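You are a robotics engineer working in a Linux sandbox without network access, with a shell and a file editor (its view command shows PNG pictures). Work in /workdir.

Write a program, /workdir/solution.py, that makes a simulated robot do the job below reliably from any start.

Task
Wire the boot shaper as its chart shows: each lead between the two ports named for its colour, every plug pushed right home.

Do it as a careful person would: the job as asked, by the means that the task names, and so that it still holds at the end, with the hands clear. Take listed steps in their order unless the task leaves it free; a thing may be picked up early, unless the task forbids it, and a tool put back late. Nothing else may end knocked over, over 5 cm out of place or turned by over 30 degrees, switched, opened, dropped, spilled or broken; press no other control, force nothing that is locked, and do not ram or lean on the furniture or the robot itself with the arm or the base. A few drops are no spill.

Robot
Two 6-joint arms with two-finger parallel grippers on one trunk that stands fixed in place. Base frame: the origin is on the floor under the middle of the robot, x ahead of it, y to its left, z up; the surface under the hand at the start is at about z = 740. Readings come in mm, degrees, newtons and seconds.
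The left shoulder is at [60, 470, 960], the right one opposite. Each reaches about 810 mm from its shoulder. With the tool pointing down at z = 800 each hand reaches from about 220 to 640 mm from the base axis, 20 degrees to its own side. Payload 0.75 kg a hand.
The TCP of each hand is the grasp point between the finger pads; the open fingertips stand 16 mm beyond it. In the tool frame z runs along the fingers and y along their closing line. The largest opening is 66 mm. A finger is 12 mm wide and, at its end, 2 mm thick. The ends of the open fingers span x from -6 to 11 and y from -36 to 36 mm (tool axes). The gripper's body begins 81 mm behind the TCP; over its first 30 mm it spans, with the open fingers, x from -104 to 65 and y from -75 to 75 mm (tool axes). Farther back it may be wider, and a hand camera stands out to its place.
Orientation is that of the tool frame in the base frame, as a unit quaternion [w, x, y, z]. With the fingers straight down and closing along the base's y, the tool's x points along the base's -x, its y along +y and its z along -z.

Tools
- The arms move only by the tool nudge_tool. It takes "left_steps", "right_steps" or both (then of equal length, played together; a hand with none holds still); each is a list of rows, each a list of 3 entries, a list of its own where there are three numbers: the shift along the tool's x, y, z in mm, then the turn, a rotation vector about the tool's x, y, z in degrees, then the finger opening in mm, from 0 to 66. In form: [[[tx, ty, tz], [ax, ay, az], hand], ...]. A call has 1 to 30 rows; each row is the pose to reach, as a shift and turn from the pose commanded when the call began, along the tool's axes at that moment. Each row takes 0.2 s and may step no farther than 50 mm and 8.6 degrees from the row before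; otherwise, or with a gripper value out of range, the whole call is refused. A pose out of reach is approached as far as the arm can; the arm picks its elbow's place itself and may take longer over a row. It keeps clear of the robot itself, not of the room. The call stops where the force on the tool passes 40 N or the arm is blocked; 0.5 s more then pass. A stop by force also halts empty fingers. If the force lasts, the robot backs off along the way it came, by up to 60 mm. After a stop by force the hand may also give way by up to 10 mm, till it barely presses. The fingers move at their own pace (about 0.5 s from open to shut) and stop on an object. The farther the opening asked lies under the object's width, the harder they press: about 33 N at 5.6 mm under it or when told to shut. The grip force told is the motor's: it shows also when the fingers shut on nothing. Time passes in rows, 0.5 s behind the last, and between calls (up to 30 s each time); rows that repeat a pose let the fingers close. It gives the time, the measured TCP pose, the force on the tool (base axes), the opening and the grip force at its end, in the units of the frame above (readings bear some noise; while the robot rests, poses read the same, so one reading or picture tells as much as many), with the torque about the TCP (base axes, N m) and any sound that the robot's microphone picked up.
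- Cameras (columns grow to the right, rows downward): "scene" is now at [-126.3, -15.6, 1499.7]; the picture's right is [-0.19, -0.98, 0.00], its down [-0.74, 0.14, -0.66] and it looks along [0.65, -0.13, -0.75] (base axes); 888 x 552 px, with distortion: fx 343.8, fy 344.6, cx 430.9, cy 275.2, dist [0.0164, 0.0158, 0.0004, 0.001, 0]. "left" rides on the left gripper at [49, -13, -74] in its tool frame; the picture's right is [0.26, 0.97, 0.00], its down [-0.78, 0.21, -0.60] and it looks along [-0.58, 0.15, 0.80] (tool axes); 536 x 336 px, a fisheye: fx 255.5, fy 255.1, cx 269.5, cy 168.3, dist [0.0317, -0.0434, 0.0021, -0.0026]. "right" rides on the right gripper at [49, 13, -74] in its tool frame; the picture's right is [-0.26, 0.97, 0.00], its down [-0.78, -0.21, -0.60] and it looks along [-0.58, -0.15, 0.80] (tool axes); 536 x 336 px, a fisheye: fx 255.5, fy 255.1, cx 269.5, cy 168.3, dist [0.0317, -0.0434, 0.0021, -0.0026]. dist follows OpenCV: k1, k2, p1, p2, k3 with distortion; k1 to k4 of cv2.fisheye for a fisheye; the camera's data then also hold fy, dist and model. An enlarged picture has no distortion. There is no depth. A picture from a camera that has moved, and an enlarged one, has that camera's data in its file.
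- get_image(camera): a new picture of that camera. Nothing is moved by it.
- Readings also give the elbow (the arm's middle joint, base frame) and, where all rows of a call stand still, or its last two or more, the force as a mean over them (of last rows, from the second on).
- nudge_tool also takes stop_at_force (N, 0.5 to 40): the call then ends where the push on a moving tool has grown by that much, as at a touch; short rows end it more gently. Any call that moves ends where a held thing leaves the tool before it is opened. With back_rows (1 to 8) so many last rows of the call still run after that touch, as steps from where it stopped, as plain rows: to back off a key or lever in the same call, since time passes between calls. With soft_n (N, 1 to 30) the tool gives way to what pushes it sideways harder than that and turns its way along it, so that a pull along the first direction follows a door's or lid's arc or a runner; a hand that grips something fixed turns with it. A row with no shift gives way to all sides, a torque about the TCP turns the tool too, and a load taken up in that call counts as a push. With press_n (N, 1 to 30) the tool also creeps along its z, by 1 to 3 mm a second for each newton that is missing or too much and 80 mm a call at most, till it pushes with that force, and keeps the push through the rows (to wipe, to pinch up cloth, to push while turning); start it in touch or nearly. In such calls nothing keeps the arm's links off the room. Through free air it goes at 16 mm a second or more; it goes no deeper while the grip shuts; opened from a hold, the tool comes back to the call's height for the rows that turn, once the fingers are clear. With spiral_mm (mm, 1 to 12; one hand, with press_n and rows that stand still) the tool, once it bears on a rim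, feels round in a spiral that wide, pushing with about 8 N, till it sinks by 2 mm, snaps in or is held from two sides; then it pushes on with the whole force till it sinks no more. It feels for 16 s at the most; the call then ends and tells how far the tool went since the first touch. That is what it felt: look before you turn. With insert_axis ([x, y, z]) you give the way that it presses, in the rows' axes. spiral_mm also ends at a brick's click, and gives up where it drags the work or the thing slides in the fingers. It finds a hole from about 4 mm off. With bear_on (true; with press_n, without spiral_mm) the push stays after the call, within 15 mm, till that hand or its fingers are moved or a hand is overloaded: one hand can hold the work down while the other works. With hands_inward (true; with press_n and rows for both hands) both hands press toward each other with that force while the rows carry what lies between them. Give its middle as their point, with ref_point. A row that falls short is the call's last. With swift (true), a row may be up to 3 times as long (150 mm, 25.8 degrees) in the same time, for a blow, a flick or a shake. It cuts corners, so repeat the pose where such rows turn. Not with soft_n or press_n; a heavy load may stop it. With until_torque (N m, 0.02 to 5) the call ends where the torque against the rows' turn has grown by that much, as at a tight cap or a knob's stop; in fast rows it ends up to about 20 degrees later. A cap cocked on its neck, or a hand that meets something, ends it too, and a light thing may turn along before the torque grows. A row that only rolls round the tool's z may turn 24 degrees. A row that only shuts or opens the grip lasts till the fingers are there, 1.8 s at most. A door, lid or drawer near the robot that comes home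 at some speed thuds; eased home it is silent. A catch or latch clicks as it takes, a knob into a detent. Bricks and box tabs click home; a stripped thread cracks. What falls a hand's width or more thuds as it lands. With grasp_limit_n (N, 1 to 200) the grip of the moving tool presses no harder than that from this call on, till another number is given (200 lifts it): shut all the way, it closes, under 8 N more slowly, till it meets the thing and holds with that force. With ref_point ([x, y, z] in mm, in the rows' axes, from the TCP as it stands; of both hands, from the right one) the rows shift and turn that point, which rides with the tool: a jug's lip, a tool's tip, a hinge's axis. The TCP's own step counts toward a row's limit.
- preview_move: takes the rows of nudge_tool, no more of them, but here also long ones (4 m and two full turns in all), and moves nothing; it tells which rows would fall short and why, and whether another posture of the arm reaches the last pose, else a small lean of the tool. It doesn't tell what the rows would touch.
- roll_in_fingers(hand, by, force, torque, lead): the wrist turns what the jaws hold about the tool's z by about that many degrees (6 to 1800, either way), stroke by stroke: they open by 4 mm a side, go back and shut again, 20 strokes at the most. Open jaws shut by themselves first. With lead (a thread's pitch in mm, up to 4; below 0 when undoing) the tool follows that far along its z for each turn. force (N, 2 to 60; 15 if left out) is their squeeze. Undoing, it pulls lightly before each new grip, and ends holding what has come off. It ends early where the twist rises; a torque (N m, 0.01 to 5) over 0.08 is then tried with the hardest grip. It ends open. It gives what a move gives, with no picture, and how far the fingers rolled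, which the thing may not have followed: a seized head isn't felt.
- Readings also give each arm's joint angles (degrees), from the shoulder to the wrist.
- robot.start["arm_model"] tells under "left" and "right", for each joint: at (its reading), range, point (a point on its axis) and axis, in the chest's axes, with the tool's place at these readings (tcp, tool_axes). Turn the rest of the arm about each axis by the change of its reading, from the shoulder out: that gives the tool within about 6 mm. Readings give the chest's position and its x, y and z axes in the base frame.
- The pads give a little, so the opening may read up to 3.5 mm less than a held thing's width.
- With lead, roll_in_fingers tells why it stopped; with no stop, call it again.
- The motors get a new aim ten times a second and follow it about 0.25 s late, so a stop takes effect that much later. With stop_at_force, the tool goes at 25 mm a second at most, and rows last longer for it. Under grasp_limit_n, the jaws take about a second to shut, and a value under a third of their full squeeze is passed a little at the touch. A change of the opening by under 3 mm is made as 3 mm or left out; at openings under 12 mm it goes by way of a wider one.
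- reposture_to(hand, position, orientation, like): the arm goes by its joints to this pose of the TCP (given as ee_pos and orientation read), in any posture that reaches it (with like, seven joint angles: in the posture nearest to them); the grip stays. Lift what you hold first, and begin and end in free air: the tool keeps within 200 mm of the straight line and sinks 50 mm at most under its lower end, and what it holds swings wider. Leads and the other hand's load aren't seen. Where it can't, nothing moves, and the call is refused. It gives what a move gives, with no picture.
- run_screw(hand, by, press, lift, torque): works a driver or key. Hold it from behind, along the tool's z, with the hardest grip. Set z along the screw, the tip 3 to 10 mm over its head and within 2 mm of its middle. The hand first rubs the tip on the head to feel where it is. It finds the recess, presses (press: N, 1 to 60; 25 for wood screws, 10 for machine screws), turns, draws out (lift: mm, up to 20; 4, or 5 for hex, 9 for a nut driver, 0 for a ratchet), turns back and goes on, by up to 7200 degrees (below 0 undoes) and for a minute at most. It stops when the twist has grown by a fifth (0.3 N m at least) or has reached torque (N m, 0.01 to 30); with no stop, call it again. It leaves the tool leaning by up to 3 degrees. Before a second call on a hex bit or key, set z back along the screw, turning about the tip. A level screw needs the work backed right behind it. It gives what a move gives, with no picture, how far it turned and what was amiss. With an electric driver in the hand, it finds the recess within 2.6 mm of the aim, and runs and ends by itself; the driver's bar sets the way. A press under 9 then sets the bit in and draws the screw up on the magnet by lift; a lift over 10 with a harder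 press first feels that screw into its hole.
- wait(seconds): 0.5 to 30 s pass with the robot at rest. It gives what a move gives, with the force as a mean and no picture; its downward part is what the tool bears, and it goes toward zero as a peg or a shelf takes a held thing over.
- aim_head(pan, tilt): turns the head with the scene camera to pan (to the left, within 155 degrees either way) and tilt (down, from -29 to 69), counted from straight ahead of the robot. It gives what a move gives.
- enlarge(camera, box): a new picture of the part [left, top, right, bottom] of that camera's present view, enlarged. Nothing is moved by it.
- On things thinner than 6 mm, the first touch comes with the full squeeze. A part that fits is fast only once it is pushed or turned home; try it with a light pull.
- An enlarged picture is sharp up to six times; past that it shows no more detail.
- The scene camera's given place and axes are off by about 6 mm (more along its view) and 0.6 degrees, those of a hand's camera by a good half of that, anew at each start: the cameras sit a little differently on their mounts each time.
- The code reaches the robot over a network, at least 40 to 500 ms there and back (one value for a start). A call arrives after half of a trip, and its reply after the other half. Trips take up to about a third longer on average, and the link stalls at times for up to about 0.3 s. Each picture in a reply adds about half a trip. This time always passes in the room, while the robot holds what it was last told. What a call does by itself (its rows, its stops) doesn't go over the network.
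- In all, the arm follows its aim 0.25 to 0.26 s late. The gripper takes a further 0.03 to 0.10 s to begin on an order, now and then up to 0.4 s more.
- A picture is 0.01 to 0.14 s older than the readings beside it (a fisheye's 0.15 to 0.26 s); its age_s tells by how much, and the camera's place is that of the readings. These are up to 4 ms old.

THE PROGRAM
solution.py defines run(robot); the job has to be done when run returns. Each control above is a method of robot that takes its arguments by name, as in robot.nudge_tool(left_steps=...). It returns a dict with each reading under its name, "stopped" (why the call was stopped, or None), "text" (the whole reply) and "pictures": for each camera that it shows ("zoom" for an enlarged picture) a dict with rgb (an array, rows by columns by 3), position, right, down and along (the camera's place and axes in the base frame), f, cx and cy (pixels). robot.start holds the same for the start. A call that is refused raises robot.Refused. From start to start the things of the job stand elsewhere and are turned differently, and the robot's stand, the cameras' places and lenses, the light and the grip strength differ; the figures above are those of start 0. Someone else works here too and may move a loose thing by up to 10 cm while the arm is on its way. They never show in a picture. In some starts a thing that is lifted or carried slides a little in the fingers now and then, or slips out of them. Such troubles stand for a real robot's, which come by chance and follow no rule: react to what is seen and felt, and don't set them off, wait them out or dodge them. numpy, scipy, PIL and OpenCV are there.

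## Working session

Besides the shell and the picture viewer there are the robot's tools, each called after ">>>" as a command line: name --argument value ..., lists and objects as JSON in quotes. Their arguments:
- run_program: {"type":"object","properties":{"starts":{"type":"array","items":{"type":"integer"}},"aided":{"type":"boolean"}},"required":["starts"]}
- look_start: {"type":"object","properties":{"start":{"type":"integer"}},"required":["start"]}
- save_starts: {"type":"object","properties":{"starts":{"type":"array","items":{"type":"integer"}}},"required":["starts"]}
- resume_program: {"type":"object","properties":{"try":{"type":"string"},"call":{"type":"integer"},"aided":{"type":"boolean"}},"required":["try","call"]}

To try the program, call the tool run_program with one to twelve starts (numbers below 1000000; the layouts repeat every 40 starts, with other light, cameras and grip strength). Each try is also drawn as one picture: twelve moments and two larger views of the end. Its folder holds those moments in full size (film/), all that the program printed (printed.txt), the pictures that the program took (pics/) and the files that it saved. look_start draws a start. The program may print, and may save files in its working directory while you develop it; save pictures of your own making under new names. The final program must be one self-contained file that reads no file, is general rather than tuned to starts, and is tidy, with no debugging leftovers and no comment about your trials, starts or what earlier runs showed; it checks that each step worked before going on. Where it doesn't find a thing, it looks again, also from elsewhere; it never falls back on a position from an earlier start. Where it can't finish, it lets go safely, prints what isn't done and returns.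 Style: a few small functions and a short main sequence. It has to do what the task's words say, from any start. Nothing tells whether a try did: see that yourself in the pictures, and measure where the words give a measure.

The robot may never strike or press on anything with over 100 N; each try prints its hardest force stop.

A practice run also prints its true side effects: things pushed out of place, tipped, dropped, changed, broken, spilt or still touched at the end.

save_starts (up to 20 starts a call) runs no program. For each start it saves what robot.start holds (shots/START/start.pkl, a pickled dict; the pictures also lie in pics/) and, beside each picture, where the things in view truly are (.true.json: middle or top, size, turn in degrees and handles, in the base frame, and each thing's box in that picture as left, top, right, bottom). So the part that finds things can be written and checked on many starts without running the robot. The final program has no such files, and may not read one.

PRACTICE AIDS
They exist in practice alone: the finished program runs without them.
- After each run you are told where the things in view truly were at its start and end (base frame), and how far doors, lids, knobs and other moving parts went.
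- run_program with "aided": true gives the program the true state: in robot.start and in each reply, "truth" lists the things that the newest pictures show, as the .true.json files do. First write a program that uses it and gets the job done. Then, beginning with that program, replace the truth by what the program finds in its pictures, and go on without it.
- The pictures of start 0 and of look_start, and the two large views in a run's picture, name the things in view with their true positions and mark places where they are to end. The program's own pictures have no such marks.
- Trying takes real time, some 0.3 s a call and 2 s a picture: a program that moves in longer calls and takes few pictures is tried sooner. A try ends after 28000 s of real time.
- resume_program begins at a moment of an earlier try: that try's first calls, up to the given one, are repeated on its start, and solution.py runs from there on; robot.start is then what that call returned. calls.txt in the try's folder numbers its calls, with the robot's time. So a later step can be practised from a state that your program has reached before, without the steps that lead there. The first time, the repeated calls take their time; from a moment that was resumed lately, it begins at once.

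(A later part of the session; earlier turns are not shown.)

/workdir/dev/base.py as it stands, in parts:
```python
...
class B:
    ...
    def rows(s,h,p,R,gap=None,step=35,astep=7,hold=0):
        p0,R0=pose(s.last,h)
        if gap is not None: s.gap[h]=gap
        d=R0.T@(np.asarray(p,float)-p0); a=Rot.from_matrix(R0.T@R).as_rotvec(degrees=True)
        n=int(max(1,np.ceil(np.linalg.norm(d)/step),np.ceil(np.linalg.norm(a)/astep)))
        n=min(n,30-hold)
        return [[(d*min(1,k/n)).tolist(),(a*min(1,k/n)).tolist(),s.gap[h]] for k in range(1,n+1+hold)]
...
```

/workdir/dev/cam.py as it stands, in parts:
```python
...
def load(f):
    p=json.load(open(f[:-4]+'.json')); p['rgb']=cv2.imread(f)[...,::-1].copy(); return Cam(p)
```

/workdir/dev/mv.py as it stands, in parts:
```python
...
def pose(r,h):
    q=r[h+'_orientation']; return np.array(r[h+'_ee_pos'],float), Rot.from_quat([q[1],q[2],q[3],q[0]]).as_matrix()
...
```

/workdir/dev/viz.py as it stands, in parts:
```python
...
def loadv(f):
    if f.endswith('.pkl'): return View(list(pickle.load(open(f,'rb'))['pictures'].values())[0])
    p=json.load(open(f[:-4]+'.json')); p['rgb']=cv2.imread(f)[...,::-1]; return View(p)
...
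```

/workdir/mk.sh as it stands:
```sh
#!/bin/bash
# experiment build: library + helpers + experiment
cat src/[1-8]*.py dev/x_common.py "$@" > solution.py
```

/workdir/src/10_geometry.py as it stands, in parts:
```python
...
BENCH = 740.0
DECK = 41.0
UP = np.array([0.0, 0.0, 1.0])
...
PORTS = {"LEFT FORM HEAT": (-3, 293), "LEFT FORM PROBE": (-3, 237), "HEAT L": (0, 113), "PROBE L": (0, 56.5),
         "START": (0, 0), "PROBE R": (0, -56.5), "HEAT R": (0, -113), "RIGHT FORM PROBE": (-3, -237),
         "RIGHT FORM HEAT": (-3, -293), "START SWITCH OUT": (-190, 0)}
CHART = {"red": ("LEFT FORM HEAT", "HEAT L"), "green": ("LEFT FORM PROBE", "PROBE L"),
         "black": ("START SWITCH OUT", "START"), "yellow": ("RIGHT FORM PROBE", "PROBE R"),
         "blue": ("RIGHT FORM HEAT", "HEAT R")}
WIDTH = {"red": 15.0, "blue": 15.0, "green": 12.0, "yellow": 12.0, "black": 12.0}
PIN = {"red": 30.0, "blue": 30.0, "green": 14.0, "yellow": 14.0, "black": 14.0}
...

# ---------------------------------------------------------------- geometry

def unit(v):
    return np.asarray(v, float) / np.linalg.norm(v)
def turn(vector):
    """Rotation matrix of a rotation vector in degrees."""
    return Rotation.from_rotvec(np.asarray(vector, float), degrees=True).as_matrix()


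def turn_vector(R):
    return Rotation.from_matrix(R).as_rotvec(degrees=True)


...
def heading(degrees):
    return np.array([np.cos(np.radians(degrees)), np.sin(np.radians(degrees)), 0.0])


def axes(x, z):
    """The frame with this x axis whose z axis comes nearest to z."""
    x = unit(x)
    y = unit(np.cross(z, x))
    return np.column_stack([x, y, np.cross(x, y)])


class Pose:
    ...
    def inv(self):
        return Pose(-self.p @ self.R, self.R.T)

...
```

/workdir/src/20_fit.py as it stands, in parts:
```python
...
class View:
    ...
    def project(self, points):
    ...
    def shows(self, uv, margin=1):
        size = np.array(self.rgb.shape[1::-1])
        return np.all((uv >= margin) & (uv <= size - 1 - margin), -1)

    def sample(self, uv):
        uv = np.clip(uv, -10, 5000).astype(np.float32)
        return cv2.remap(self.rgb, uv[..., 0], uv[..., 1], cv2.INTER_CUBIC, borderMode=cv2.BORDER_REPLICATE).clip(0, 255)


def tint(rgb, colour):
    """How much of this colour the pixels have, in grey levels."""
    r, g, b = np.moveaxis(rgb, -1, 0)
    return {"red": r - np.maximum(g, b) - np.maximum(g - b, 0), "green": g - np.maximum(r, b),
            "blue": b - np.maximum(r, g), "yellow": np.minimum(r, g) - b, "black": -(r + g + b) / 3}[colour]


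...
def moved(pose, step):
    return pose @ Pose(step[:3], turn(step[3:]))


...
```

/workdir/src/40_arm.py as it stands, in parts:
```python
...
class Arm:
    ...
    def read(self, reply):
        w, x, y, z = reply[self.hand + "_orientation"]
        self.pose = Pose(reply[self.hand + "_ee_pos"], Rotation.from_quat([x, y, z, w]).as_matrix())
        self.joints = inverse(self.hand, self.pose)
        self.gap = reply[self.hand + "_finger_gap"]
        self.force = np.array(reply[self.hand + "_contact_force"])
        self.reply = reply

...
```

View /workdir/tmp/a.png

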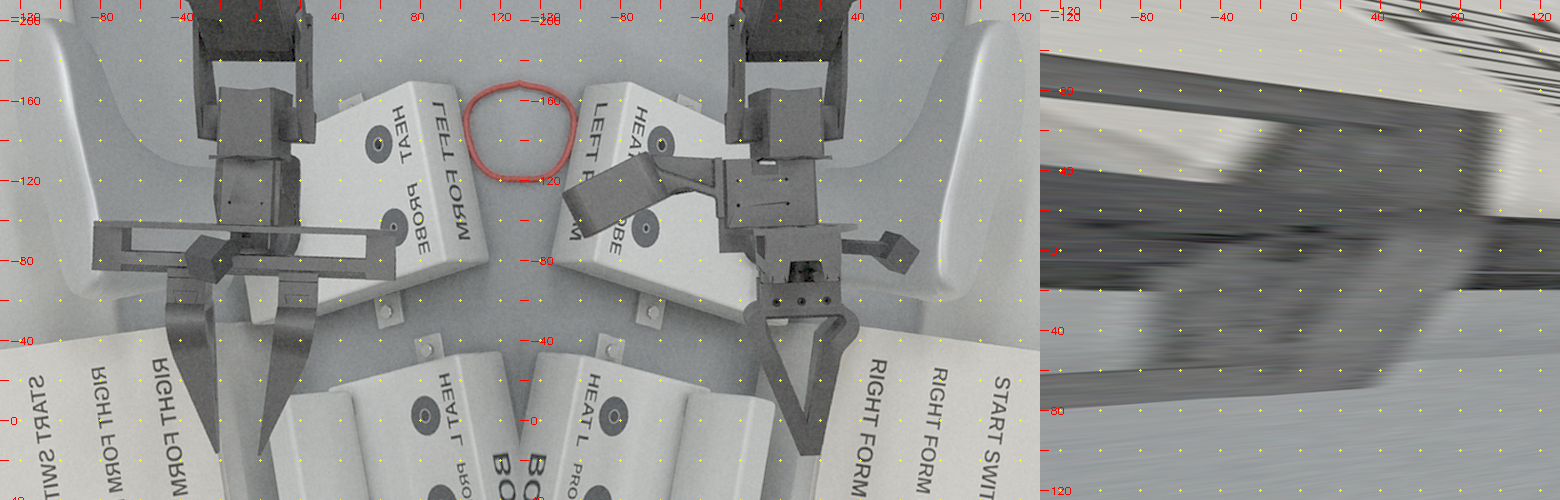

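```bash
cd /workdir
sed -i 's/^DECK = 41.0/DECK = 43.0/' src/10_geometry.py
python3 - <<'E'
s=open('src/10_geometry.py').read()
s=s.replace('''

# ---------------------------------------------------------------- geometry''','''
# The rig's solid parts as (x from, x to, y from, y to, height): controller, its display, the chart, the switch and
# its button; then on either side a form's base, its boot and the end of the bench, where other things are kept.
SOLIDS = [(-37, 85, -145, 145, 41), (60, 90, -145, 145, 90), (165, 300, -215, 215, 330), (-280, -169, -30, 30, 41),
          (-266, -224, -21, 21, 68)]
SOLIDS += [(x0, x1, *sorted((side * y0, side * y1)), top) for side in (-1, 1)
           for x0, x1, y0, y1, top in ((-41, 149, 204, 325, 41), (62, 155, 205, 420, 245), (-400, 300, 540, 900, 130))]
PLATFORM_EDGE, PLATFORM_TOP = 183.0, 838.0


# ---------------------------------------------------------------- geometry''',1)
s+='''

def level(pose):
    """The pose of a plug laid flat."""
    return Pose(pose.p, axes(pose.R[:, 0] * [1, 1, 0], UP))


def clearance(points, boxes):
    """How far each point stays outside all boxes, which are given as pairs of corners."""
    points = np.asarray(points)[..., None, :]
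    return np.maximum(boxes[:, 0] - points, points - boxes[:, 1]).max(-1).min(-1)
'''
open('src/10_geometry.py','w').write(s)
E
cat > src/30_seeing.py <<'E'


# ---------------------------------------------------------------- finding the rig and the plugs

def match_rig(view, guess, spread, ports, samples=20000):
    """Searches round guess for the rig's pose that lays these ports on dark discs.

    Returns the pose and each disc's contrast. The search turns the rig about the first port.
    """
    grey = np.log(ndimage.gaussian_filter(view.rgb.mean(2), 0.7) + 8)
    middles = np.array([(*PORTS[name], DECK) for name in ports])
    rings = np.array([radius * heading(a) for radius in (8, 17) for a in range(0, 360, 60)])
    points = (middles[:, None] - middles[0] + rings).reshape(-1, 3)
    pivot, random = guess @ Pose(middles[0]), np.random.default_rng(0)
    states = random.normal(size=(samples, 6))
    for stir in (0.15, 0.08, 0.04, 0.02, 0.0):
        steps = states * spread
        uv = view.project(pivot(steps[:, None, :3] + points @ turn(steps[:, 3:]).transpose(0, 2, 1)))
        seen = ndimage.map_coordinates(grey, [uv[..., 1], uv[..., 0]], order=1, mode="nearest")
        inner, outer = np.moveaxis(np.sort(seen.reshape(len(states), -1, 2, 6)), 2, 0)
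        contrast = (outer[..., 1:4].mean(-1) - inner[..., 3:].mean(-1)) * (outer[..., 1] > inner[..., 4])
        contrast *= view.shows(uv).reshape(len(states), -1, 12).all(-1)
        best = np.argsort(0.02 * (states ** 2).sum(1) - np.tanh(2 * contrast).sum(1))[:100]
        found = moved(pivot, steps[best[0]]) @ Pose(-middles[0]), contrast[best[0]]
        states = np.vstack([states[best], np.repeat(states[best], 30, 0) + stir * random.normal(size=(3000, 6))])
    return found


def strength(rgb, colour):
    """How plainly each pixel has this colour, whatever the light."""
    top = rgb.max(-1) + 20
    return -0.6 * np.log(top) - np.ptp(rgb, axis=-1) / top if colour == "black" else tint(rgb, colour) / top


def top_view(view, low, high, z):
    """The picture as a map of the plane at height z, a pixel to a millimetre, with x down its rows."""
    x, y = np.meshgrid(np.arange(low[0], high[0]), np.arange(low[1], high[1]), indexing="ij")
    return ndimage.gaussian_filter(view.sample(view.project(np.dstack([x, y, np.full(x.shape, z)]))), (1, 1, 0))


def spot_plugs(view, colour, low, high, z):
    """Poses of what looks like a lying plug of this colour at height z, the likeliest first."""
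    rgb = top_view(view, low, high, z)
    paint, dark = strength(rgb, colour), strength(rgb, "black")
    core = cv2.erode(paint, cv2.getStructuringElement(cv2.MORPH_ELLIPSE, (8, 8)))
    core = ndimage.gaussian_filter(core - ndimage.grey_opening(core, 27), 2.5)
    peaks = np.argwhere((core == ndimage.maximum_filter(core, 15)) & (core > 0.06))
    shifts = np.array(list(product(range(-6, 7, 2), repeat=2)))
    turns = np.array([turn(UP * a)[:2, :2].T for a in range(0, 360, 6)])
    flank, spots = WIDTH[colour] / 2 + 7, []

    def probe(image, xs, ys):
        at = (peak + shifts)[:, None, None] + np.array(list(product(xs, ys)), float) @ turns
        return ndimage.map_coordinates(image, np.moveaxis(at, -1, 0), order=1, mode="nearest")

    for peak in peaks:
        body = probe(paint, (-10, -4, 4, 10), (-3.5, 0, 3.5))
        sides = [np.median(probe(paint, (-12, 0, 12), (s * flank,)), -1) for s in (-1, 1)]
        ground = (sides[0] + sides[1] + probe(paint, (21,), (-5, 5)).mean(-1)) / 3
        relief = probe(dark, (-18, -21), (0,)).mean(-1) - probe(dark, (18, 21), (-2, 2)).mean(-1)
        cable = probe(paint, (-29,), (-4, -2, 0, 2, 4)).max(-1) - probe(paint, (31,), (-4, -2, 0, 2, 4)).max(-1)
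        score = (body.mean(-1) + body.min(-1)) / 2 - ground + 0.3 * np.minimum(relief, 0.3) + 0.2 * cable
        i, j = np.unravel_index(score.argmax(), score.shape)
        spots.append((score[i, j], Pose([*(peak + shifts[i] + low), z], turn(UP * 6 * j))))
    spots.sort(key=lambda spot: -spot[0])
    return [(score, pose) for k, (score, pose) in enumerate(spots)
            if score > 0.15 and all(np.linalg.norm(pose.p - other.p) > 16 for _, other in spots[:k])]
E
cat > dev/t14.py <<'E'
exec(open('dev/viz.py').read())
import time
old=pickle.load(open('tmp/rigs.pkl','rb')); rigs={}
for s in range(40):
    v=loadv(f'shots/{s}/pics/000_scene.png'); t=time.time()
    rig,c=match_rig(v,Pose((540,50,BENCH)),[60,100,0,0,0,3],['START']+[p for p in PORTS if p!='START']); t=time.time()-t
    rigs[s]=(rig.p,rig.R)
    tr=json.load(open(f'shots/{s}/pics/000_scene.true.json')); tr=tr if isinstance(tr,list) else tr['things']
    o=[]
    t2=time.time()
    for col in CHART:
        T=[np.array(x['centre']) for x in tr if x['name']==col+' plug']
        sp=spot_plugs(v,col,(180,int(rig.p[1])-540),(int(rig.p[0])+60,int(rig.p[1])+530),746)
        good=[];bad=[]
        for sc,P in sp:
            d=[np.linalg.norm((P([(PIN[col]-10)/2,0,0])-x)[:2]) for x in T]
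            if d and min(d)<24:
                k=int(np.argmin(d)); oth=T[1-k] if len(T)>1 else None
                good.append('%.2f%s'%(sc,'!' if oth is not None and (T[k]-oth)@P.R[:,0]<0 else ''))
            else: bad.append((round(float(sc),2),*rig.inv(P.p)[:2].astype(int).tolist()))
        if col=='black': bad=[b for b in bad if not(b[1]>-30 or (abs(b[2])<30 and b[1]<-130))]
        o.append(f"{col[:3]} {'/'.join(good)}"+('' if len(good)==len(T) else f'(of{len(T)})')+(' X'+str(bad[:2]) if bad else ''))
    print(s,'%.1f %.1f'%(t,time.time()-t2),(rig.p[:2]-old[s][0]).round(),'%.1f'%turn_vector(rig.R)[2],(c>.25).sum(),'|',' '.join(o))
pickle.dump(rigs,open('tmp/rigs2.pkl','wb'))
E
python3 dev/t14.py
```

```text
0 0.9 2.3 [-3.  1.] -0.8 10 | red 0.66/0.59 X[(0.49, -136, -253), (0.45, -94, -31)] gre 0.43/0.42 X[(0.43, -90, 152), (0.42, -129, 373)] bla 0.57/0.39 X[(0.6, -89, 151), (0.57, -205, -426)] yel 0.59/0.58 X[(0.37, -127, -176), (0.37, -74, -387)] blu 0.41/0.38 X[(0.47, -92, 151), (0.46, -202, -425)]
1 0.8 3.0 [-3.  6.] -0.6 9 | red 0.57/0.54 X[(0.59, -202, -391), (0.57, -217, -164)] gre 0.46/0.45 X[(0.44, -136, 443), (0.41, -88, 221)] bla 0.62/0.58 X[(0.62, -272, -212), (0.6, -248, -437)] yel 0.62/0.62 X[(0.42, -87, -136), (0.41, -91, -359)] blu 0.44/0.40 X[(0.51, -271, -213), (0.47, -134, 443)]
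2 0.9 2.6 [-2.  3.] 0.8 8 | red 0.67/0.66 X[(0.59, -101, -115), (0.51, -81, -365)] gre 0.46/0.45 X[(0.43, -100, 173), (0.39, -56, 384)] bla 0.57/0.50 X[(0.64, -231, -216), (0.62, -223, -442)] yel 0.65/0.64 X[(0.46, -66, -104), (0.44, -60, -325)] blu 0.49/0.44 X[(0.51, -230, -218), (0.51, -222, -441)]
3 0.9 1.8 [-2. -0.] 0.0 10 | red 0.72/0.70 X[(0.62, -190, -368), (0.54, -212, -418)] gre 0.50/0.48 X[(0.46, -122, 261), (0.45, -107, 41)] bla 0.50/0.50 X[(0.55, -84, -236), (0.53, -278, -226)] yel 0.75/0.72 X[(0.42, -86, -234), (0.41, -108, -453)] blu 0.47/0.44 X[(0.51, -122, 263), (0.5, -107, 41)]
4 0.9 2.9 [-4.  2.] -0.1 8 | red 0.64/0.59 X[(0.57, -203, -148), (0.57, -223, -370)] gre 0.47/0.44 X[(0.47, -144, 360), (0.43, -98, 141)] bla 0.58/0.52/0.26(of2) X[(0.76, -51, 176), (0.64, -254, -234)] yel 0.63/0.62 X[(0.42, -70, -58), (0.4, -71, -278)] blu 0.45/0.45 X[(0.5, -143, 360), (0.49, -252, -236)]
5 1.0 2.1 [ 2. -0.] -0.4 9 | red 0.57/0.53 X[(0.61, -240, -24), (0.57, -231, -88)] gre 0.45/0.40 X[(0.43, -66, 88), (0.4, -87, 305)] bla 0.62/0.55 X[(0.61, -308, -87), (0.6, -255, -306)] yel 0.58/0.53 X[(0.43, -98, -339), (0.42, -86, -120)] blu 0.46/0.45 X[(0.5, -254, -304), (0.47, -286, -86)]
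6 0.9 2.4 [-2.  3.] 0.1 7 | red 0.68/0.67 X[(0.62, -96, -368), (0.62, -196, -15)] gre 0.50/0.46! X[(0.47, -98, 456), (0.45, -113, 236)] bla 0.51/0.45 X[(0.74, -38, 165), (0.69, -142, -34)] yel 0.59/0.55 X[(0.44, -124, -217), (0.44, -99, -207)] blu 0.52/0.51 X[(0.51, -172, -302), (0.5, -146, -36)]
7 0.9 3.0 [-4. -2.] 0.5 8 | red 0.65(of2) X[(0.67, -21, 430), (0.57, -200, 2)] gre 0.48/0.48 X[(0.42, -128, 195), (0.36, -106, 191)] bla 0.58/0.47 X[(0.64, -53, -282), (0.61, -48, -351)] yel 0.77/0.76 X[(0.46, -230, -438), (0.45, -277, -236)] blu 0.41/0.39 X[(0.52, -129, 196), (0.51, -270, -225)]
8 0.8 2.4 [-1. -2.] 0.5 8 | red 0.66/0.62 X[(0.6, -144, -258), (0.49, -83, -476)] gre 0.48/0.47 X[(0.48, -68, 114), (0.44, -108, 342)] bla 0.52!/0.48 X[(0.65, -67, 114), (0.64, -126, 336)] yel 0.73/0.70 X[(0.41, -250, -422), (0.39, -63, -239)] blu 0.47/0.46 X[(0.54, -238, -430), (0.52, -70, 114)]
9 0.9 2.1 [-1.  0.] -0.5 10 | red 0.65/0.61 X[(0.63, -122, -352), (0.62, -122, -129)] gre 0.53/0.51 X[(0.48, -106, 158), (0.44, -118, 384)] bla 0.56/0.51 X[(0.67, -323, -313), (0.67, -105, 158)] yel 0.55/0.53 X[(0.54, -205, -153), (0.49, -219, -122)] blu 0.57/0.54 X[(0.5, -281, -43), (0.49, -292, -265)]
10 0.7 2.3 [-3. -4.] 0.7 9 | red 0.59/0.55 X[(0.54, -223, -398), (0.53, -203, -177)] gre 0.44/0.42 X[(0.44, -107, 189), (0.33, -223, 8)] bla 0.55/0.53 X[(0.57, -280, -116), (0.55, -104, 188)] yel 0.64/0.62 X[(0.41, -106, -144), (0.4, -306, -327)] blu 0.44/0.42 X[(0.47, -298, -339), (0.46, -278, -118)]
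11 0.9 2.6 [-2. -0.] -0.5 10 | red 0.66/0.64 X[(0.65, -201, -368), (0.55, -242, -409)] gre 0.50/0.45 X[(0.44, -71, 239), (0.4, -86, -127)] bla 0.60/0.59 X[(0.65, -94, 242), (0.64, -113, 187)] yel 0.65/0.64 X[(0.45, -86, -127), (0.4, -136, -339)] blu 0.46/0.44 X[(0.51, -280, -218), (0.51, -263, -437)]
12 0.8 1.8 [-4.  1.] -0.0 10 | red 0.64/0.63 X[(0.63, -150, -295), (0.53, -174, -284)] gre 0.47/0.45 X[(0.49, -131, 190), (0.4, -106, 187)] bla 0.56/0.26 X[(0.65, -130, 189), (0.6, -68, -147)] yel 0.31(of2) X[(0.45, -82, -429), (0.42, -78, -201)] blu 0.49/0.47 X[(0.52, -133, 190), (0.4, -106, 185)]
13 0.7 1.7 [-4.  2.] -0.2 10 | red 0.68/0.67 X[(0.64, -186, -344), (0.63, -154, -300)] gre 0.58/0.45 X[(0.39, -97, 173), (0.37, -229, 3)] bla 0.59/0.54 X[(0.58, -116, 176), (0.57, -272, -456)] yel 0.66(of2) X[(0.43, -99, -247), (0.4, -91, -466)] blu 0.47/0.45 X[(0.51, -244, -417), (0.43, -92, 170)]
14 0.7 2.7 [-4.  0.] 0.0 10 | red 0.78/0.77 X[(0.6, -250, -18), (0.59, -251, 26)] gre 0.48/0.47 X[(0.4, -176, 183), (0.39, -166, -353)] bla 0.52/0.50 X[(0.51, -301, -465), (0.49, -221, 406)] yel 0.75/0.74 X[(0.43, -286, -423), (0.43, -279, -217)] blu 0.44/0.41! X[(0.5, -175, 185), (0.49, -204, 408)]
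15 0.8 2.9 [ 2. -1.] -0.4 9 | red 0.73/0.69 X[(0.58, -211, -176), (0.56, -225, -401)] gre 0.49/0.47 X[(0.47, -287, 47), (0.45, -282, 272)] bla 0.60/0.49 X[(0.57, -227, -264), (0.55, -355, 358)] yel 0.64/0.64 X[(0.49, -135, -458), (0.42, -140, -207)] blu 0.46/0.45 X[(0.53, -286, 47), (0.5, -279, 271)]
16 0.9 2.0 [-0.  0.] 0.6 10 | red 0.64/0.62 X[(0.58, -225, -383), (0.56, -228, -159)] gre 0.47/0.47 X[(0.43, -82, 210), (0.4, -43, 419)] bla 0.54/0.48 X[(0.59, -86, 210), (0.59, -260, -165)] yel 0.56/0.52 X[(0.47, -131, -141), (0.46, -118, -361)] blu 0.49/0.49 X[(0.5, -258, -166), (0.44, -84, 212)]
17 0.8 2.0 [-3.  5.] 0.4 9 | red 0.67/0.67 X[(0.64, -254, 16), (0.63, -253, -10)] gre 0.50/0.49 X[(0.4, -138, 202), (0.39, -77, 409)] bla 0.56/0.52 X[(0.64, -275, -361), (0.53, -255, -121)] yel 0.61/0.57 X[(0.49, -151, -167), (0.48, -157, -389)] blu 0.51/0.49 X[(0.5, -275, -362), (0.43, -140, 204)]
18 0.9 2.0 [-4.  1.] -0.8 9 | red 0.55(of2) X[(0.59, -57, 486), (0.51, -234, -381)] gre 0.46/0.37!/0.16(of2) X[(0.43, -44, 236), (0.33, -225, 0)] bla 0.50(of2) X[(0.6, -50, 235), (0.56, -34, 199)] yel 0.55/0.52 X[(0.37, -108, -203), (0.35, -77, -412)] blu 0.44/0.39 X[(0.47, -269, -308), (0.47, -261, -92)]
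19 0.9 1.7 [-3.  2.] -0.4 10 | red 0.62(of2) X[(0.52, -84, -400), (0.51, -139, -181)] gre 0.42/0.41 X[(0.43, -132, 262), (0.37, -225, 0)] bla 0.46(of2) X[(0.51, -152, 264), (0.48, -132, 264)] yel (of2) X[(0.44, -168, -419), (0.37, -110, -174)] blu 0.47/0.45 X[(0.43, -130, 262), (0.28, -139, -181)]
20 0.8 1.6 [-1. -1.] 0.3 7 | red 0.64/0.62 X[(0.52, -237, -128), (0.51, -229, -348)] gre 0.43/0.43 X[(0.46, -132, 400), (0.45, -93, 183)] bla 0.57/0.55 X[(0.64, -331, -415), (0.61, -91, 183)] yel 0.53/0.52 X[(0.36, -73, -239), (0.33, -306, -379)] blu 0.44/0.40 X[(0.47, -132, 400), (0.46, -93, 183)]
21 0.8 1.7 [-3.  1.] 0.5 10 | red 0.69/0.68 X[(0.67, -193, -192), (0.64, -211, -417)] gre 0.49/0.49 X[(0.45, -127, 106), (0.39, -75, 316)] bla 0.54/0.40! X[(0.68, -54, 314), (0.58, -126, 105)] yel (of2) X[(0.49, -107, -71), (0.46, -113, -293)] blu 0.51/0.49 X[(0.47, -54, 311), (0.46, -127, 103)]
22 0.9 2.6 [-2. -1.] 0.4 9 | red 0.66/0.65 X[(0.58, -195, -18), (0.54, -104, -429)] gre 0.45/0.36! X[(0.45, -149, 130), (0.44, -169, 349)] bla 0.59/0.50/0.28(of2) X[(0.73, -193, -267), (0.65, -48, -79)] yel 0.66/0.63 X[(0.46, -70, -135), (0.44, -197, -251)] blu 0.44/0.42 X[(0.57, -192, -265), (0.5, -120, -54)]
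23 0.9 1.8 [-1.  3.] -0.1 10 | red 0.60/0.56 X[(0.57, -219, -374), (0.55, -242, -117)] gre 0.45/0.45 X[(0.44, -50, 54), (0.41, -34, 279)] bla 0.53/0.43 X[(0.69, -49, 55), (0.6, -52, -1)] yel 0.61/0.56 X[(0.43, -138, -185), (0.43, -181, -175)] blu 0.46/0.46 X[(0.49, -258, -320), (0.46, -48, 56)]
24 0.9 1.8 [-3.  1.] -0.1 10 | red 0.67/0.66 X[(0.6, -80, -43), (0.52, -127, -261)] gre 0.46/0.44 X[(0.46, -129, 240), (0.33, -112, -200)] bla 0.57/0.55/0.31(of2) X[(0.62, -298, -132), (0.59, -287, -355)] yel 0.61/0.59 X[(0.45, -114, -202), (0.44, -114, -428)] blu 0.47/0.44 X[(0.51, -288, -355), (0.51, -297, -133)]
25 0.7 2.5 [-3. -7.] 0.3 7 | red 0.72/0.70 X[(0.61, -249, -11), (0.6, -245, 25)] gre 0.45/0.45 X[(0.39, -129, 168), (0.36, -125, 386)] bla 0.61/0.58 X[(0.55, -227, -129), (0.53, -351, -379)] yel 0.69/0.65 X[(0.47, -237, -140), (0.43, -290, -333)] blu 0.42/0.39 X[(0.52, -282, -346), (0.47, -124, 168)]
26 0.8 2.5 [-2.  1.] 0.5 7 | red 0.67/0.64 X[(0.62, -235, -381), (0.61, -239, -162)] gre 0.48/0.48 X[(0.51, -112, 198), (0.48, -184, 403)] bla 0.60/0.54 X[(0.65, -215, -264), (0.6, -114, -64)] yel 0.61/0.58 X[(0.46, -139, -171), (0.37, -216, -250)] blu 0.48/0.48 X[(0.52, -112, 199), (0.52, -213, -265)]
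27 0.8 2.2 [-2.  4.] -0.3 10 | red 0.66/0.64 X[(0.61, -118, -25), (0.45, -253, -146)] gre 0.44/0.38/0.24(of2) X[(0.49, -193, 405), (0.49, -151, 183)] bla 0.57/0.56 X[(0.63, -126, -481), (0.61, -211, -278)] yel 0.63/0.63 X[(0.45, -256, -144), (0.4, -139, -475)] blu 0.50/0.49 X[(0.51, -191, 405), (0.51, -149, 185)]
28 0.8 2.6 [-4. -0.] -0.2 8 | red 0.71/0.69 X[(0.63, -252, -15), (0.62, -255, 6)] gre 0.50/0.49 X[(0.46, -159, 309), (0.46, -136, 86)] bla 0.59/0.53 X[(0.58, -262, -106), (0.52, -259, -333)] yel 0.82/0.79 X[(0.44, -166, -372), (0.44, -266, -320)] blu 0.49/0.48 X[(0.55, -257, -332), (0.54, -260, -108)]
29 0.8 2.1 [-2.  4.] -0.7 10 | red 0.79/0.76 X[(0.55, -199, -1), (0.55, -253, 22)] gre 0.49/0.48 X[(0.41, -229, 0), (0.37, -149, 160)] bla 0.49/0.47 X[(0.45, -87, -141), (0.43, -119, 385)] yel (of2) X[(0.34, -65, -137), (0.32, -25, -351)] blu 0.45/0.39 X[(0.49, -146, 160), (0.41, -109, 380)]
30 0.8 1.6 [-6. -1.] -0.6 8 | red 0.62/0.59 X[(0.59, -194, -388), (0.54, -200, -165)] gre 0.46/0.45 X[(0.44, -146, 163), (0.44, -131, 386)] bla 0.50/0.43!/0.37(of2) X[(0.67, -169, 162), (0.61, -261, -165)] yel 0.55/0.51 X[(0.44, -119, -101), (0.42, -109, -320)] blu 0.48/0.46 X[(0.47, -261, -165), (0.47, -289, -386)]
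31 0.9 2.1 [-1.  4.] -0.4 10 | red 0.65/0.63 X[(0.58, -197, 4), (0.54, -162, -285)] gre 0.47/0.44 X[(0.42, -87, 236), (0.4, -111, 460)] bla 0.63/0.57 X[(0.52, -43, -108), (0.52, -127, 460)] yel 0.68/0.65 X[(0.4, -279, -332), (0.39, -38, -164)] blu 0.42/0.39 X[(0.5, -270, -346), (0.49, -110, 460)]
32 0.7 1.7 [-4.  2.] 0.3 10 | red 0.70/0.66 X[(0.58, -198, -349), (0.52, -233, -395)] gre 0.48/0.47 X[(0.45, -103, 38), (0.41, -132, 259)] bla 0.57/0.54 X[(0.67, -255, -206), (0.58, -100, 37)] yel 0.68/0.66 X[(0.38, -232, -424), (0.36, -244, -223)] blu (of2) X[(0.56, -235, -211), (0.51, -104, 38)]
33 0.8 2.4 [-0.  2.] -0.2 10 | red 0.68/0.63 X[(0.65, -106, -141), (0.6, -194, -347)] gre 0.47/0.47 X[(0.5, -202, 352), (0.48, -138, 134)] bla 0.56/0.52 X[(0.64, -297, -406), (0.64, -285, -178)] yel 0.62/0.61 X[(0.49, -168, -152), (0.47, -133, -366)] blu 0.51/0.50 X[(0.54, -297, -405), (0.53, -284, -179)]
34 0.8 2.0 [-3.  0.] -0.4 10 | red 0.70/0.69 X[(0.61, -189, -138), (0.58, -204, -361)] gre 0.50/0.48 X[(0.44, -105, 170), (0.44, -96, 394)] bla 0.57/0.49 X[(0.6, -103, 171), (0.56, -178, -274)] yel 0.70/0.63 X[(0.45, -208, -484), (0.41, -188, -282)] blu 0.45/0.41 X[(0.52, -105, 170), (0.51, -176, -276)]
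35 0.8 1.5 [-3.  1.] 0.6 10 | red 0.66/0.65 X[(0.63, -213, -405), (0.57, -206, -182)] gre 0.52/0.47 X[(0.48, -180, 147), (0.44, -198, 366)] bla 0.60/0.52/0.48(of2) X[(0.58, -181, 146), (0.55, -70, -175)] yel (of2) X[(0.48, -72, -177), (0.45, -94, -399)] blu 0.50/0.50 X[(0.5, -180, 147), (0.47, -200, 368)]
36 0.8 1.9 [-2.  2.] -0.5 10 | red 0.70/0.69 X[(0.56, -200, -12), (0.49, -213, -407)] gre 0.46/0.43 X[(0.39, -135, 178), (0.38, -227, 1)] bla 0.56(of2) X[(0.59, -268, -414), (0.5, -37, -196)] yel 0.60/0.21! X[(0.41, -133, -434), (0.41, -260, -402)] blu 0.44/0.41 X[(0.44, -134, 178), (0.38, -241, -418)]
37 0.8 1.8 [-3.  2.] -0.3 10 | red 0.66/0.65 X[(0.59, -119, -261), (0.59, -98, -38)] gre 0.48/0.47 X[(0.47, -89, 142), (0.41, -119, 361)] bla 0.55/0.47 X[(0.74, -270, -323), (0.62, -271, -371)] yel 0.67(of2) X[(0.43, -56, -451), (0.4, -75, -234)] blu 0.48!/0.47 X[(0.49, -91, 142), (0.48, -248, -321)]
38 0.8 1.8 [-6. -2.] 0.3 9 | red 0.68/0.61 X[(0.54, -188, -131), (0.5, -200, -359)] gre 0.46/0.35! X[(0.41, -191, 433), (0.4, -111, 227)] bla 0.55/0.51 X[(0.52, -239, -202), (0.47, -236, -426)] yel 0.68/0.67 X[(0.41, -248, -212), (0.39, -82, -94)] blu 0.44/0.44 X[(0.48, -236, -203), (0.47, -234, -426)]
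39 0.9 1.9 [-2.  2.] 0.2 8 | red 0.65/0.61 X[(0.53, -215, -407), (0.48, -197, -186)] gre 0.44/0.28 X[(0.42, -25, 446), (0.4, -58, 235)] bla 0.62/0.51 X[(0.58, -270, -101), (0.56, -255, -322)] yel 0.61/0.58 X[(0.41, -150, -161), (0.41, -148, -379)] blu 0.45/0.44 X[(0.48, -268, -102), (0.47, -235, -318)]
```

```bash
cd /workdir; python3 - <<'E'
s=open('src/30_seeing.py').read()
s=s.replace('''    core = cv2.erode(''','''    paint = np.maximum(paint - np.median(paint), 0)
    core = cv2.erode(''')
s=s.replace("        score = (body.mean(-1) + body.min(-1)) / 2 - ground + 0.3 * np.minimum(relief, 0.3) + 0.2 * cable\n",
"        score = ((body.mean(-1) + body.min(-1)) / 2 - ground) * (1 + np.clip(relief, -0.3, 0.3) + cable)\n")
open('src/30_seeing.py','w').write(s)
E
cat > dev/t14.py <<'E'
exec(open('dev/viz.py').read())
rigs=pickle.load(open('tmp/rigs2.pkl','rb')); G={c:[] for c in CHART}
for s in range(40):
    v=loadv(f'shots/{s}/pics/000_scene.png'); rig=Pose(*rigs[s])
    tr=json.load(open(f'shots/{s}/pics/000_scene.true.json')); tr=tr if isinstance(tr,list) else tr['things']
    o=[]
    for col in CHART:
        T=[np.array(x['centre']) for x in tr if x['name']==col+' plug']
        sp=spot_plugs(v,col,(180,int(rig.p[1])-540),(int(rig.p[0])+60,int(rig.p[1])+530),746)
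        good=[];bad=[];flip=0
        for sc,P in sp:
            d=[np.linalg.norm((P([(PIN[col]-10)/2,0,0])-x)[:2]) for x in T]
            if d and min(d)<24:
                k=int(np.argmin(d)); oth=T[1-k] if len(T)>1 else None
                good.append(sc); flip+=oth is not None and (T[k]-oth)@P.R[:,0]<0
            else: bad.append((round(float(sc),2),*rig.inv(P.p)[:2].astype(int).tolist()))
        bad=[b for b in bad if not((b[1]>-30 and col=='black') or (abs(b[2])<30 and b[1]<-130))]
        G[col]+=good[:2]
        if flip or len(good)!=len(T) or (bad and bad[0][0]>.2): o.append(f"{col[:3]} {np.round(good,2)} of {len(T)}{' FLIP'*int(flip)} {bad[:2]}")
    if o: print(s,' | '.join(o))
for c in G: print(c,np.percentile(G[c],[0,5,50,100]))
E
python3 dev/t14.py
```

```text
0 red [0.82 0.71] of 2 [(0.29, -82, 162), (0.29, -137, 361)] | bla [0.64 0.38] of 2 [(0.36, -327, -492), (0.36, -246, -40)] | yel [0.7  0.68] of 2 [(0.29, -218, -418), (0.23, -276, -228)]
1 red [0.64 0.62] of 2 [(0.29, -140, 429), (0.27, -76, 237)] | bla [0.69 0.67] of 2 [(0.5, -357, -293), (0.47, -355, -381)] | yel [0.76 0.75] of 2 [(0.31, -283, -222), (0.29, -256, -422)]
2 red [0.85 0.83] of 2 [(0.32, -114, 189), (0.28, -48, 376)] | bla [0.67 0.56] of 2 [(0.57, -355, -301), (0.56, -349, 356)] | yel [0.81 0.8 ] of 2 [(0.32, -232, -425), (0.29, -241, -225)] | blu [0.54 0.48] of 2 [(0.28, -50, -316), (0.25, -56, -115)]
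3 red [0.94 0.91] of 2 [(0.38, -131, 253), (0.34, -118, 50)] | bla [0.57 0.57] of 2 [(0.32, -54, 229), (0.29, -247, -38)] | yel [0.98 0.93] of 2 [(0.33, -222, -435), (0.32, -283, -239)]
4 red [0.79 0.7 ] of 2 [(0.37, -149, 347), (0.28, -93, 156)] | bla [0.7  0.59] of 2 [(1.01, -52, 177), (0.6, -38, 49)] | yel [0.78 0.76] of 2 [(0.35, -264, -244), (0.32, -270, -446)]
5 red [0.67 0.62] of 2 [(0.33, -56, 99), (0.3, -73, 301)] | bla [0.67 0.64] of 2 [(0.52, -248, -41), (0.29, -316, -77)] | yel [0.68 0.61] of 2 [(0.26, -266, -296), (0.21, -295, -97)]
6 red [0.86 0.85] of 2 [(0.38, -109, 446), (0.32, -124, 244)] | gre [0.56 0.43] of 2 FLIP [(0.19, -122, -322), (0.18, -32, -263)] | bla [0.55 0.48] of 2 [(0.94, -38, 166), (0.52, -352, -303)] | yel [0.7  0.64] of 2 [(0.27, -184, -241), (0.24, -137, -46)]
7 red [0.8] of 2 [(0.84, -21, 430), (0.41, -116, 204)] | bla [0.64 0.49 0.25] of 2 [(0.7, -47, -351), (0.58, -362, -405)] | yel [1.03 1.  ] of 2 [(0.48, -230, -436), (0.45, -279, -234)] | blu [0.42 0.39] of 2 [(0.22, -65, -274), (0.16, -71, -64)]
8 red [0.83 0.77] of 2 [(0.41, -63, 127), (0.37, -116, 330)] | bla [0.57 0.47] of 2 FLIP [(0.38, -124, 342), (0.36, -336, -380)] | yel [0.95 0.9 ] of 2 [(0.38, -250, -422), (0.32, -268, -212)] | blu [0.51 0.5 ] of 2 [(0.22, -43, -258), (0.18, -31, -388)]
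9 red [0.83 0.74] of 2 [(0.33, -131, 369), (0.31, -98, 169)] | gre [0.6  0.57] of 2 [(0.21, -130, -339), (0.19, -133, -136)] | bla [0.65 0.57] of 2 [(0.36, -323, -313), (0.34, -321, -273)] | yel [0.63 0.6 ] of 2 [(0.23, -291, -52), (0.23, -301, -253)] | blu [0.62 0.59] of 2 [(0.23, -188, -163), (0.22, -185, -367)]
10 red [0.71 0.64] of 2 [(0.29, -102, 398), (0.27, -99, 200)] | bla [0.64 0.61] of 2 [(0.5, -351, -407), (0.49, -357, -339)] | yel [0.8  0.76] of 2 [(0.37, -306, -327), (0.34, -290, -124)]
11 red [0.83 0.8 ] of 2 [(0.34, -34, 298), (0.32, -25, 284)] | bla [0.74 0.7 ] of 2 [(0.57, -356, 259), (0.57, -350, 351)] | yel [0.81 0.79] of 2 [(0.32, -274, -428), (0.31, -290, -226)]
12 red [0.79 0.77] of 2 [(0.31, -120, 201), (0.28, -58, 392)] | bla [0.66] of 2 [(0.41, -278, -361), (0.33, -252, 374)] | yel [0.3] of 2 [(0.21, -260, -341), (0.19, -246, -184)]
13 red [0.87 0.84] of 2 [(0.33, -106, 187), (0.28, -162, 287)] | bla [0.72 0.63] of 2 [(0.35, -232, 401), (0.34, -262, -427)] | yel [0.84] of 2 [(0.3, -256, -409), (0.26, -183, -308)]
14 red [1.04 1.01] of 2 [(0.4, -213, 395), (0.37, -186, 193)] | bla [0.6  0.56] of 2 [(0.28, -274, 115), (0.26, -219, 408)] | yel [0.99 0.97] of 2 [(0.4, -286, -423), (0.4, -279, -217)]
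15 red [0.95 0.89] of 2 [(0.35, -290, 260), (0.29, -296, 56)] | bla [0.67 0.55] of 2 [(0.6, -355, 358), (0.55, -357, 259)] | yel [0.8  0.78] of 2 [(0.35, -135, -460), (0.29, -231, -276)]
16 red [0.79 0.75] of 2 [(0.31, -31, 404), (0.27, 44, 341)] | bla [0.61 0.53] of 2 [(0.36, -328, 423), (0.34, -322, 472)] | yel [0.65 0.59] of 2 [(0.25, -270, -173), (0.23, -276, -374)]
17 red [0.85 0.84] of 2 [(0.28, -69, 401), (0.28, -147, 216)] | bla [0.66 0.58] of 2 [(0.3, -324, 438), (0.28, -247, -36)] | yel [0.74 0.67] of 2 [(0.25, -284, -351), (0.25, -275, -146)]
18 red [0.64] of 2 [(0.7, -57, 486), (0.3, -60, 241)] | gre [0.48 0.34] of 2 FLIP [] | bla [0.56] of 2 [(0.62, -131, 491), (0.36, -326, 500)] | yel [0.63 0.59] of 2 [(0.25, -231, -153), (0.23, -280, -300)]
19 red [0.74] of 2 [(0.26, -141, 249), (0.23, -52, 160)] | bla [0.45] of 2 [(0.36, -271, 180), (0.3, -272, -532)] | yel [] of 2 [(0.17, -250, -381), (0.15, -250, -246)]
20 red [0.78 0.74] of 2 [(0.36, -139, 387), (0.28, -88, 199)] | bla [0.66 0.64] of 2 [(0.48, -322, -389), (0.33, -220, 304)] | yel [0.6 0.6] of 2 [(0.27, -306, -379), (0.24, -232, -313)]
21 red [0.88 0.87] of 2 [(0.28, -69, 304), (0.25, -134, 116)] | bla [0.62 0.39] of 2 FLIP [(0.34, -266, 420), (0.33, -281, 373)] | yel [] of 2 [(0.16, -200, -265)] | blu [0.57 0.54] of 2 [(0.21, -102, -283), (0.18, -115, -80)]
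22 red [0.83 0.82] of 2 [(0.37, -158, 138), (0.35, -176, 337)] | bla [0.65 0.56 0.16] of 2 [(0.6, -353, 311), (0.56, -355, -256)] | yel [0.85 0.77] of 2 [(0.44, -197, -251), (0.39, -134, -58)]
23 red [0.72 0.66] of 2 [(0.44, -48, 265), (0.4, -32, 258)] | bla [0.61 0.48] of 2 [(0.39, -260, 418), (0.36, -327, -547)] | yel [0.73 0.66] of 2 [(0.29, -268, -311), (0.22, -189, -178)]
24 red [0.83 0.81] of 2 [(0.32, -138, 249), (0.28, -106, 448)] | bla [0.69 0.64] of 2 [(0.29, -326, -530), (0.29, -326, 275)] | yel [0.73 0.71] of 2 [(0.27, -297, -342), (0.25, -306, -145)]
25 red [0.93 0.89] of 2 [(0.35, -115, 373), (0.34, -136, 177)] | bla [0.72 0.66] of 2 [(0.59, -351, -379), (0.57, -350, 357)] | yel [0.88 0.81] of 2 [(0.5, -237, -140), (0.41, -289, -333)]
26 red [0.86 0.78] of 2 [(0.33, -191, 392), (0.32, -125, 204)] | bla [0.67 0.59] of 2 [(0.61, -350, 284), (0.54, -351, -288)] | yel [0.74 0.69] of 2 [(0.32, -216, -250), (0.3, -128, -68)]
27 red [0.83 0.79] of 2 [(0.34, -200, 392), (0.34, -161, 192)] | bla [0.68 0.67] of 2 [(0.37, -329, 495), (0.3, -327, -492)] | yel [0.77 0.77] of 2 [(0.37, -139, -475), (0.25, -216, -289)]
28 red [0.92 0.88] of 2 [(0.44, -166, 298), (0.37, -144, 96)] | bla [0.61 0.5 ] of 2 [(0.57, -349, 377), (0.55, -354, -368)] | yel [1.12 1.07] of 2 [(0.42, -266, -320), (0.39, -271, -117)]
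29 red [1.03 0.99] of 2 [(0.34, -122, 370), (0.26, -155, 170)] | bla [0.54 0.51] of 2 [(0.32, -278, 248), (0.31, -284, 425)] | yel [] of 2 [(0.28, -257, -137), (0.24, -198, -207)]
30 red [0.75 0.7 ] of 2 [(0.3, -142, 375), (0.28, -156, 171)] | bla [0.55 0.36 0.23] of 2 FLIP [(0.26, -251, -39), (0.25, -327, -550)] | yel [0.63 0.57] of 2 [(0.21, -271, -175), (0.2, -300, -375)]
31 red [0.79 0.77] of 2 [(0.36, -119, 447), (0.33, -97, 248)] | bla [0.76 0.65] of 2 [(0.39, -281, 432), (0.3, -145, -46)] | yel [0.87 0.81] of 2 [(0.36, -279, -332), (0.35, -269, -131)]
32 red [0.9  0.83] of 2 [(0.36, -97, 51), (0.32, -139, 244)] | bla [0.65 0.62] of 2 [(0.46, -255, -205), (0.36, -272, 519)] | yel [0.86 0.82] of 2 [(0.34, -232, -424), (0.3, -244, -223)] | blu [] of 2 []
33 red [0.85 0.76] of 2 [(0.33, -209, 338), (0.3, -151, 139)] | bla [0.66 0.59] of 2 [(0.5, -363, 271), (0.46, -364, -353)] | yel [0.76 0.75] of 2 [(0.27, -305, -392), (0.26, -293, -188)]
34 red [0.9  0.89] of 2 [(0.36, -94, 181), (0.36, -87, 384)] | bla [0.66 0.54] of 2 [(0.34, -329, 294), (0.32, -330, 255)] | yel [0.9  0.72] of 2 [(0.44, -208, -484), (0.37, -187, -283)]
35 red [0.82 0.81] of 2 [(0.24, -192, 155), (0.23, -208, 355)] | bla [0.63 0.6  0.18] of 2 [(0.29, -242, 335), (0.29, -279, 326)] | yel [] of 2 [] | blu [0.56 0.55] of 2 [(0.21, -65, -188), (0.2, -103, -386)]
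36 red [0.89 0.85] of 2 [(0.33, -72, 383), (0.3, -140, 189)] | bla [0.65] of 2 [(0.4, -267, -414), (0.4, -271, -382)] | yel [0.73 0.17] of 2 FLIP [(0.39, -260, -402), (0.24, -254, -215)]
37 red [0.83 0.81] of 2 [(0.34, -81, 153), (0.28, -107, 354)] | bla [0.64 0.5 ] of 2 [(0.58, -271, -333), (0.31, -272, -292)] | yel [0.85] of 2 [(0.33, -260, -309), (0.24, -251, -135)] | blu [0.5  0.46] of 2 FLIP [(0.18, -65, -439)]
38 red [0.85 0.72] of 2 [(0.3, -193, 420), (0.29, -123, 233)] | bla [0.63 0.57] of 2 [(0.23, -261, -190), (0.23, -253, 397)] | yel [0.86 0.84] of 2 [(0.39, -248, -212), (0.33, -244, -412)]
39 red [0.8  0.75] of 2 [(0.3, -34, 288), (0.3, -35, 438)] | bla [0.76 0.58] of 2 [(0.33, -258, 374), (0.33, -325, 414)] | yel [0.73 0.69] of 2 [(0.31, -247, -309), (0.27, -278, -112)]
red [0.62 0.64 0.82 1.04]
green [0.21 0.36 0.5  0.6 ]
black [0.36 0.46 0.62 0.76]
yellow [0.17 0.59 0.76 1.12]
blue [0.38 0.4  0.48 0.62]
```

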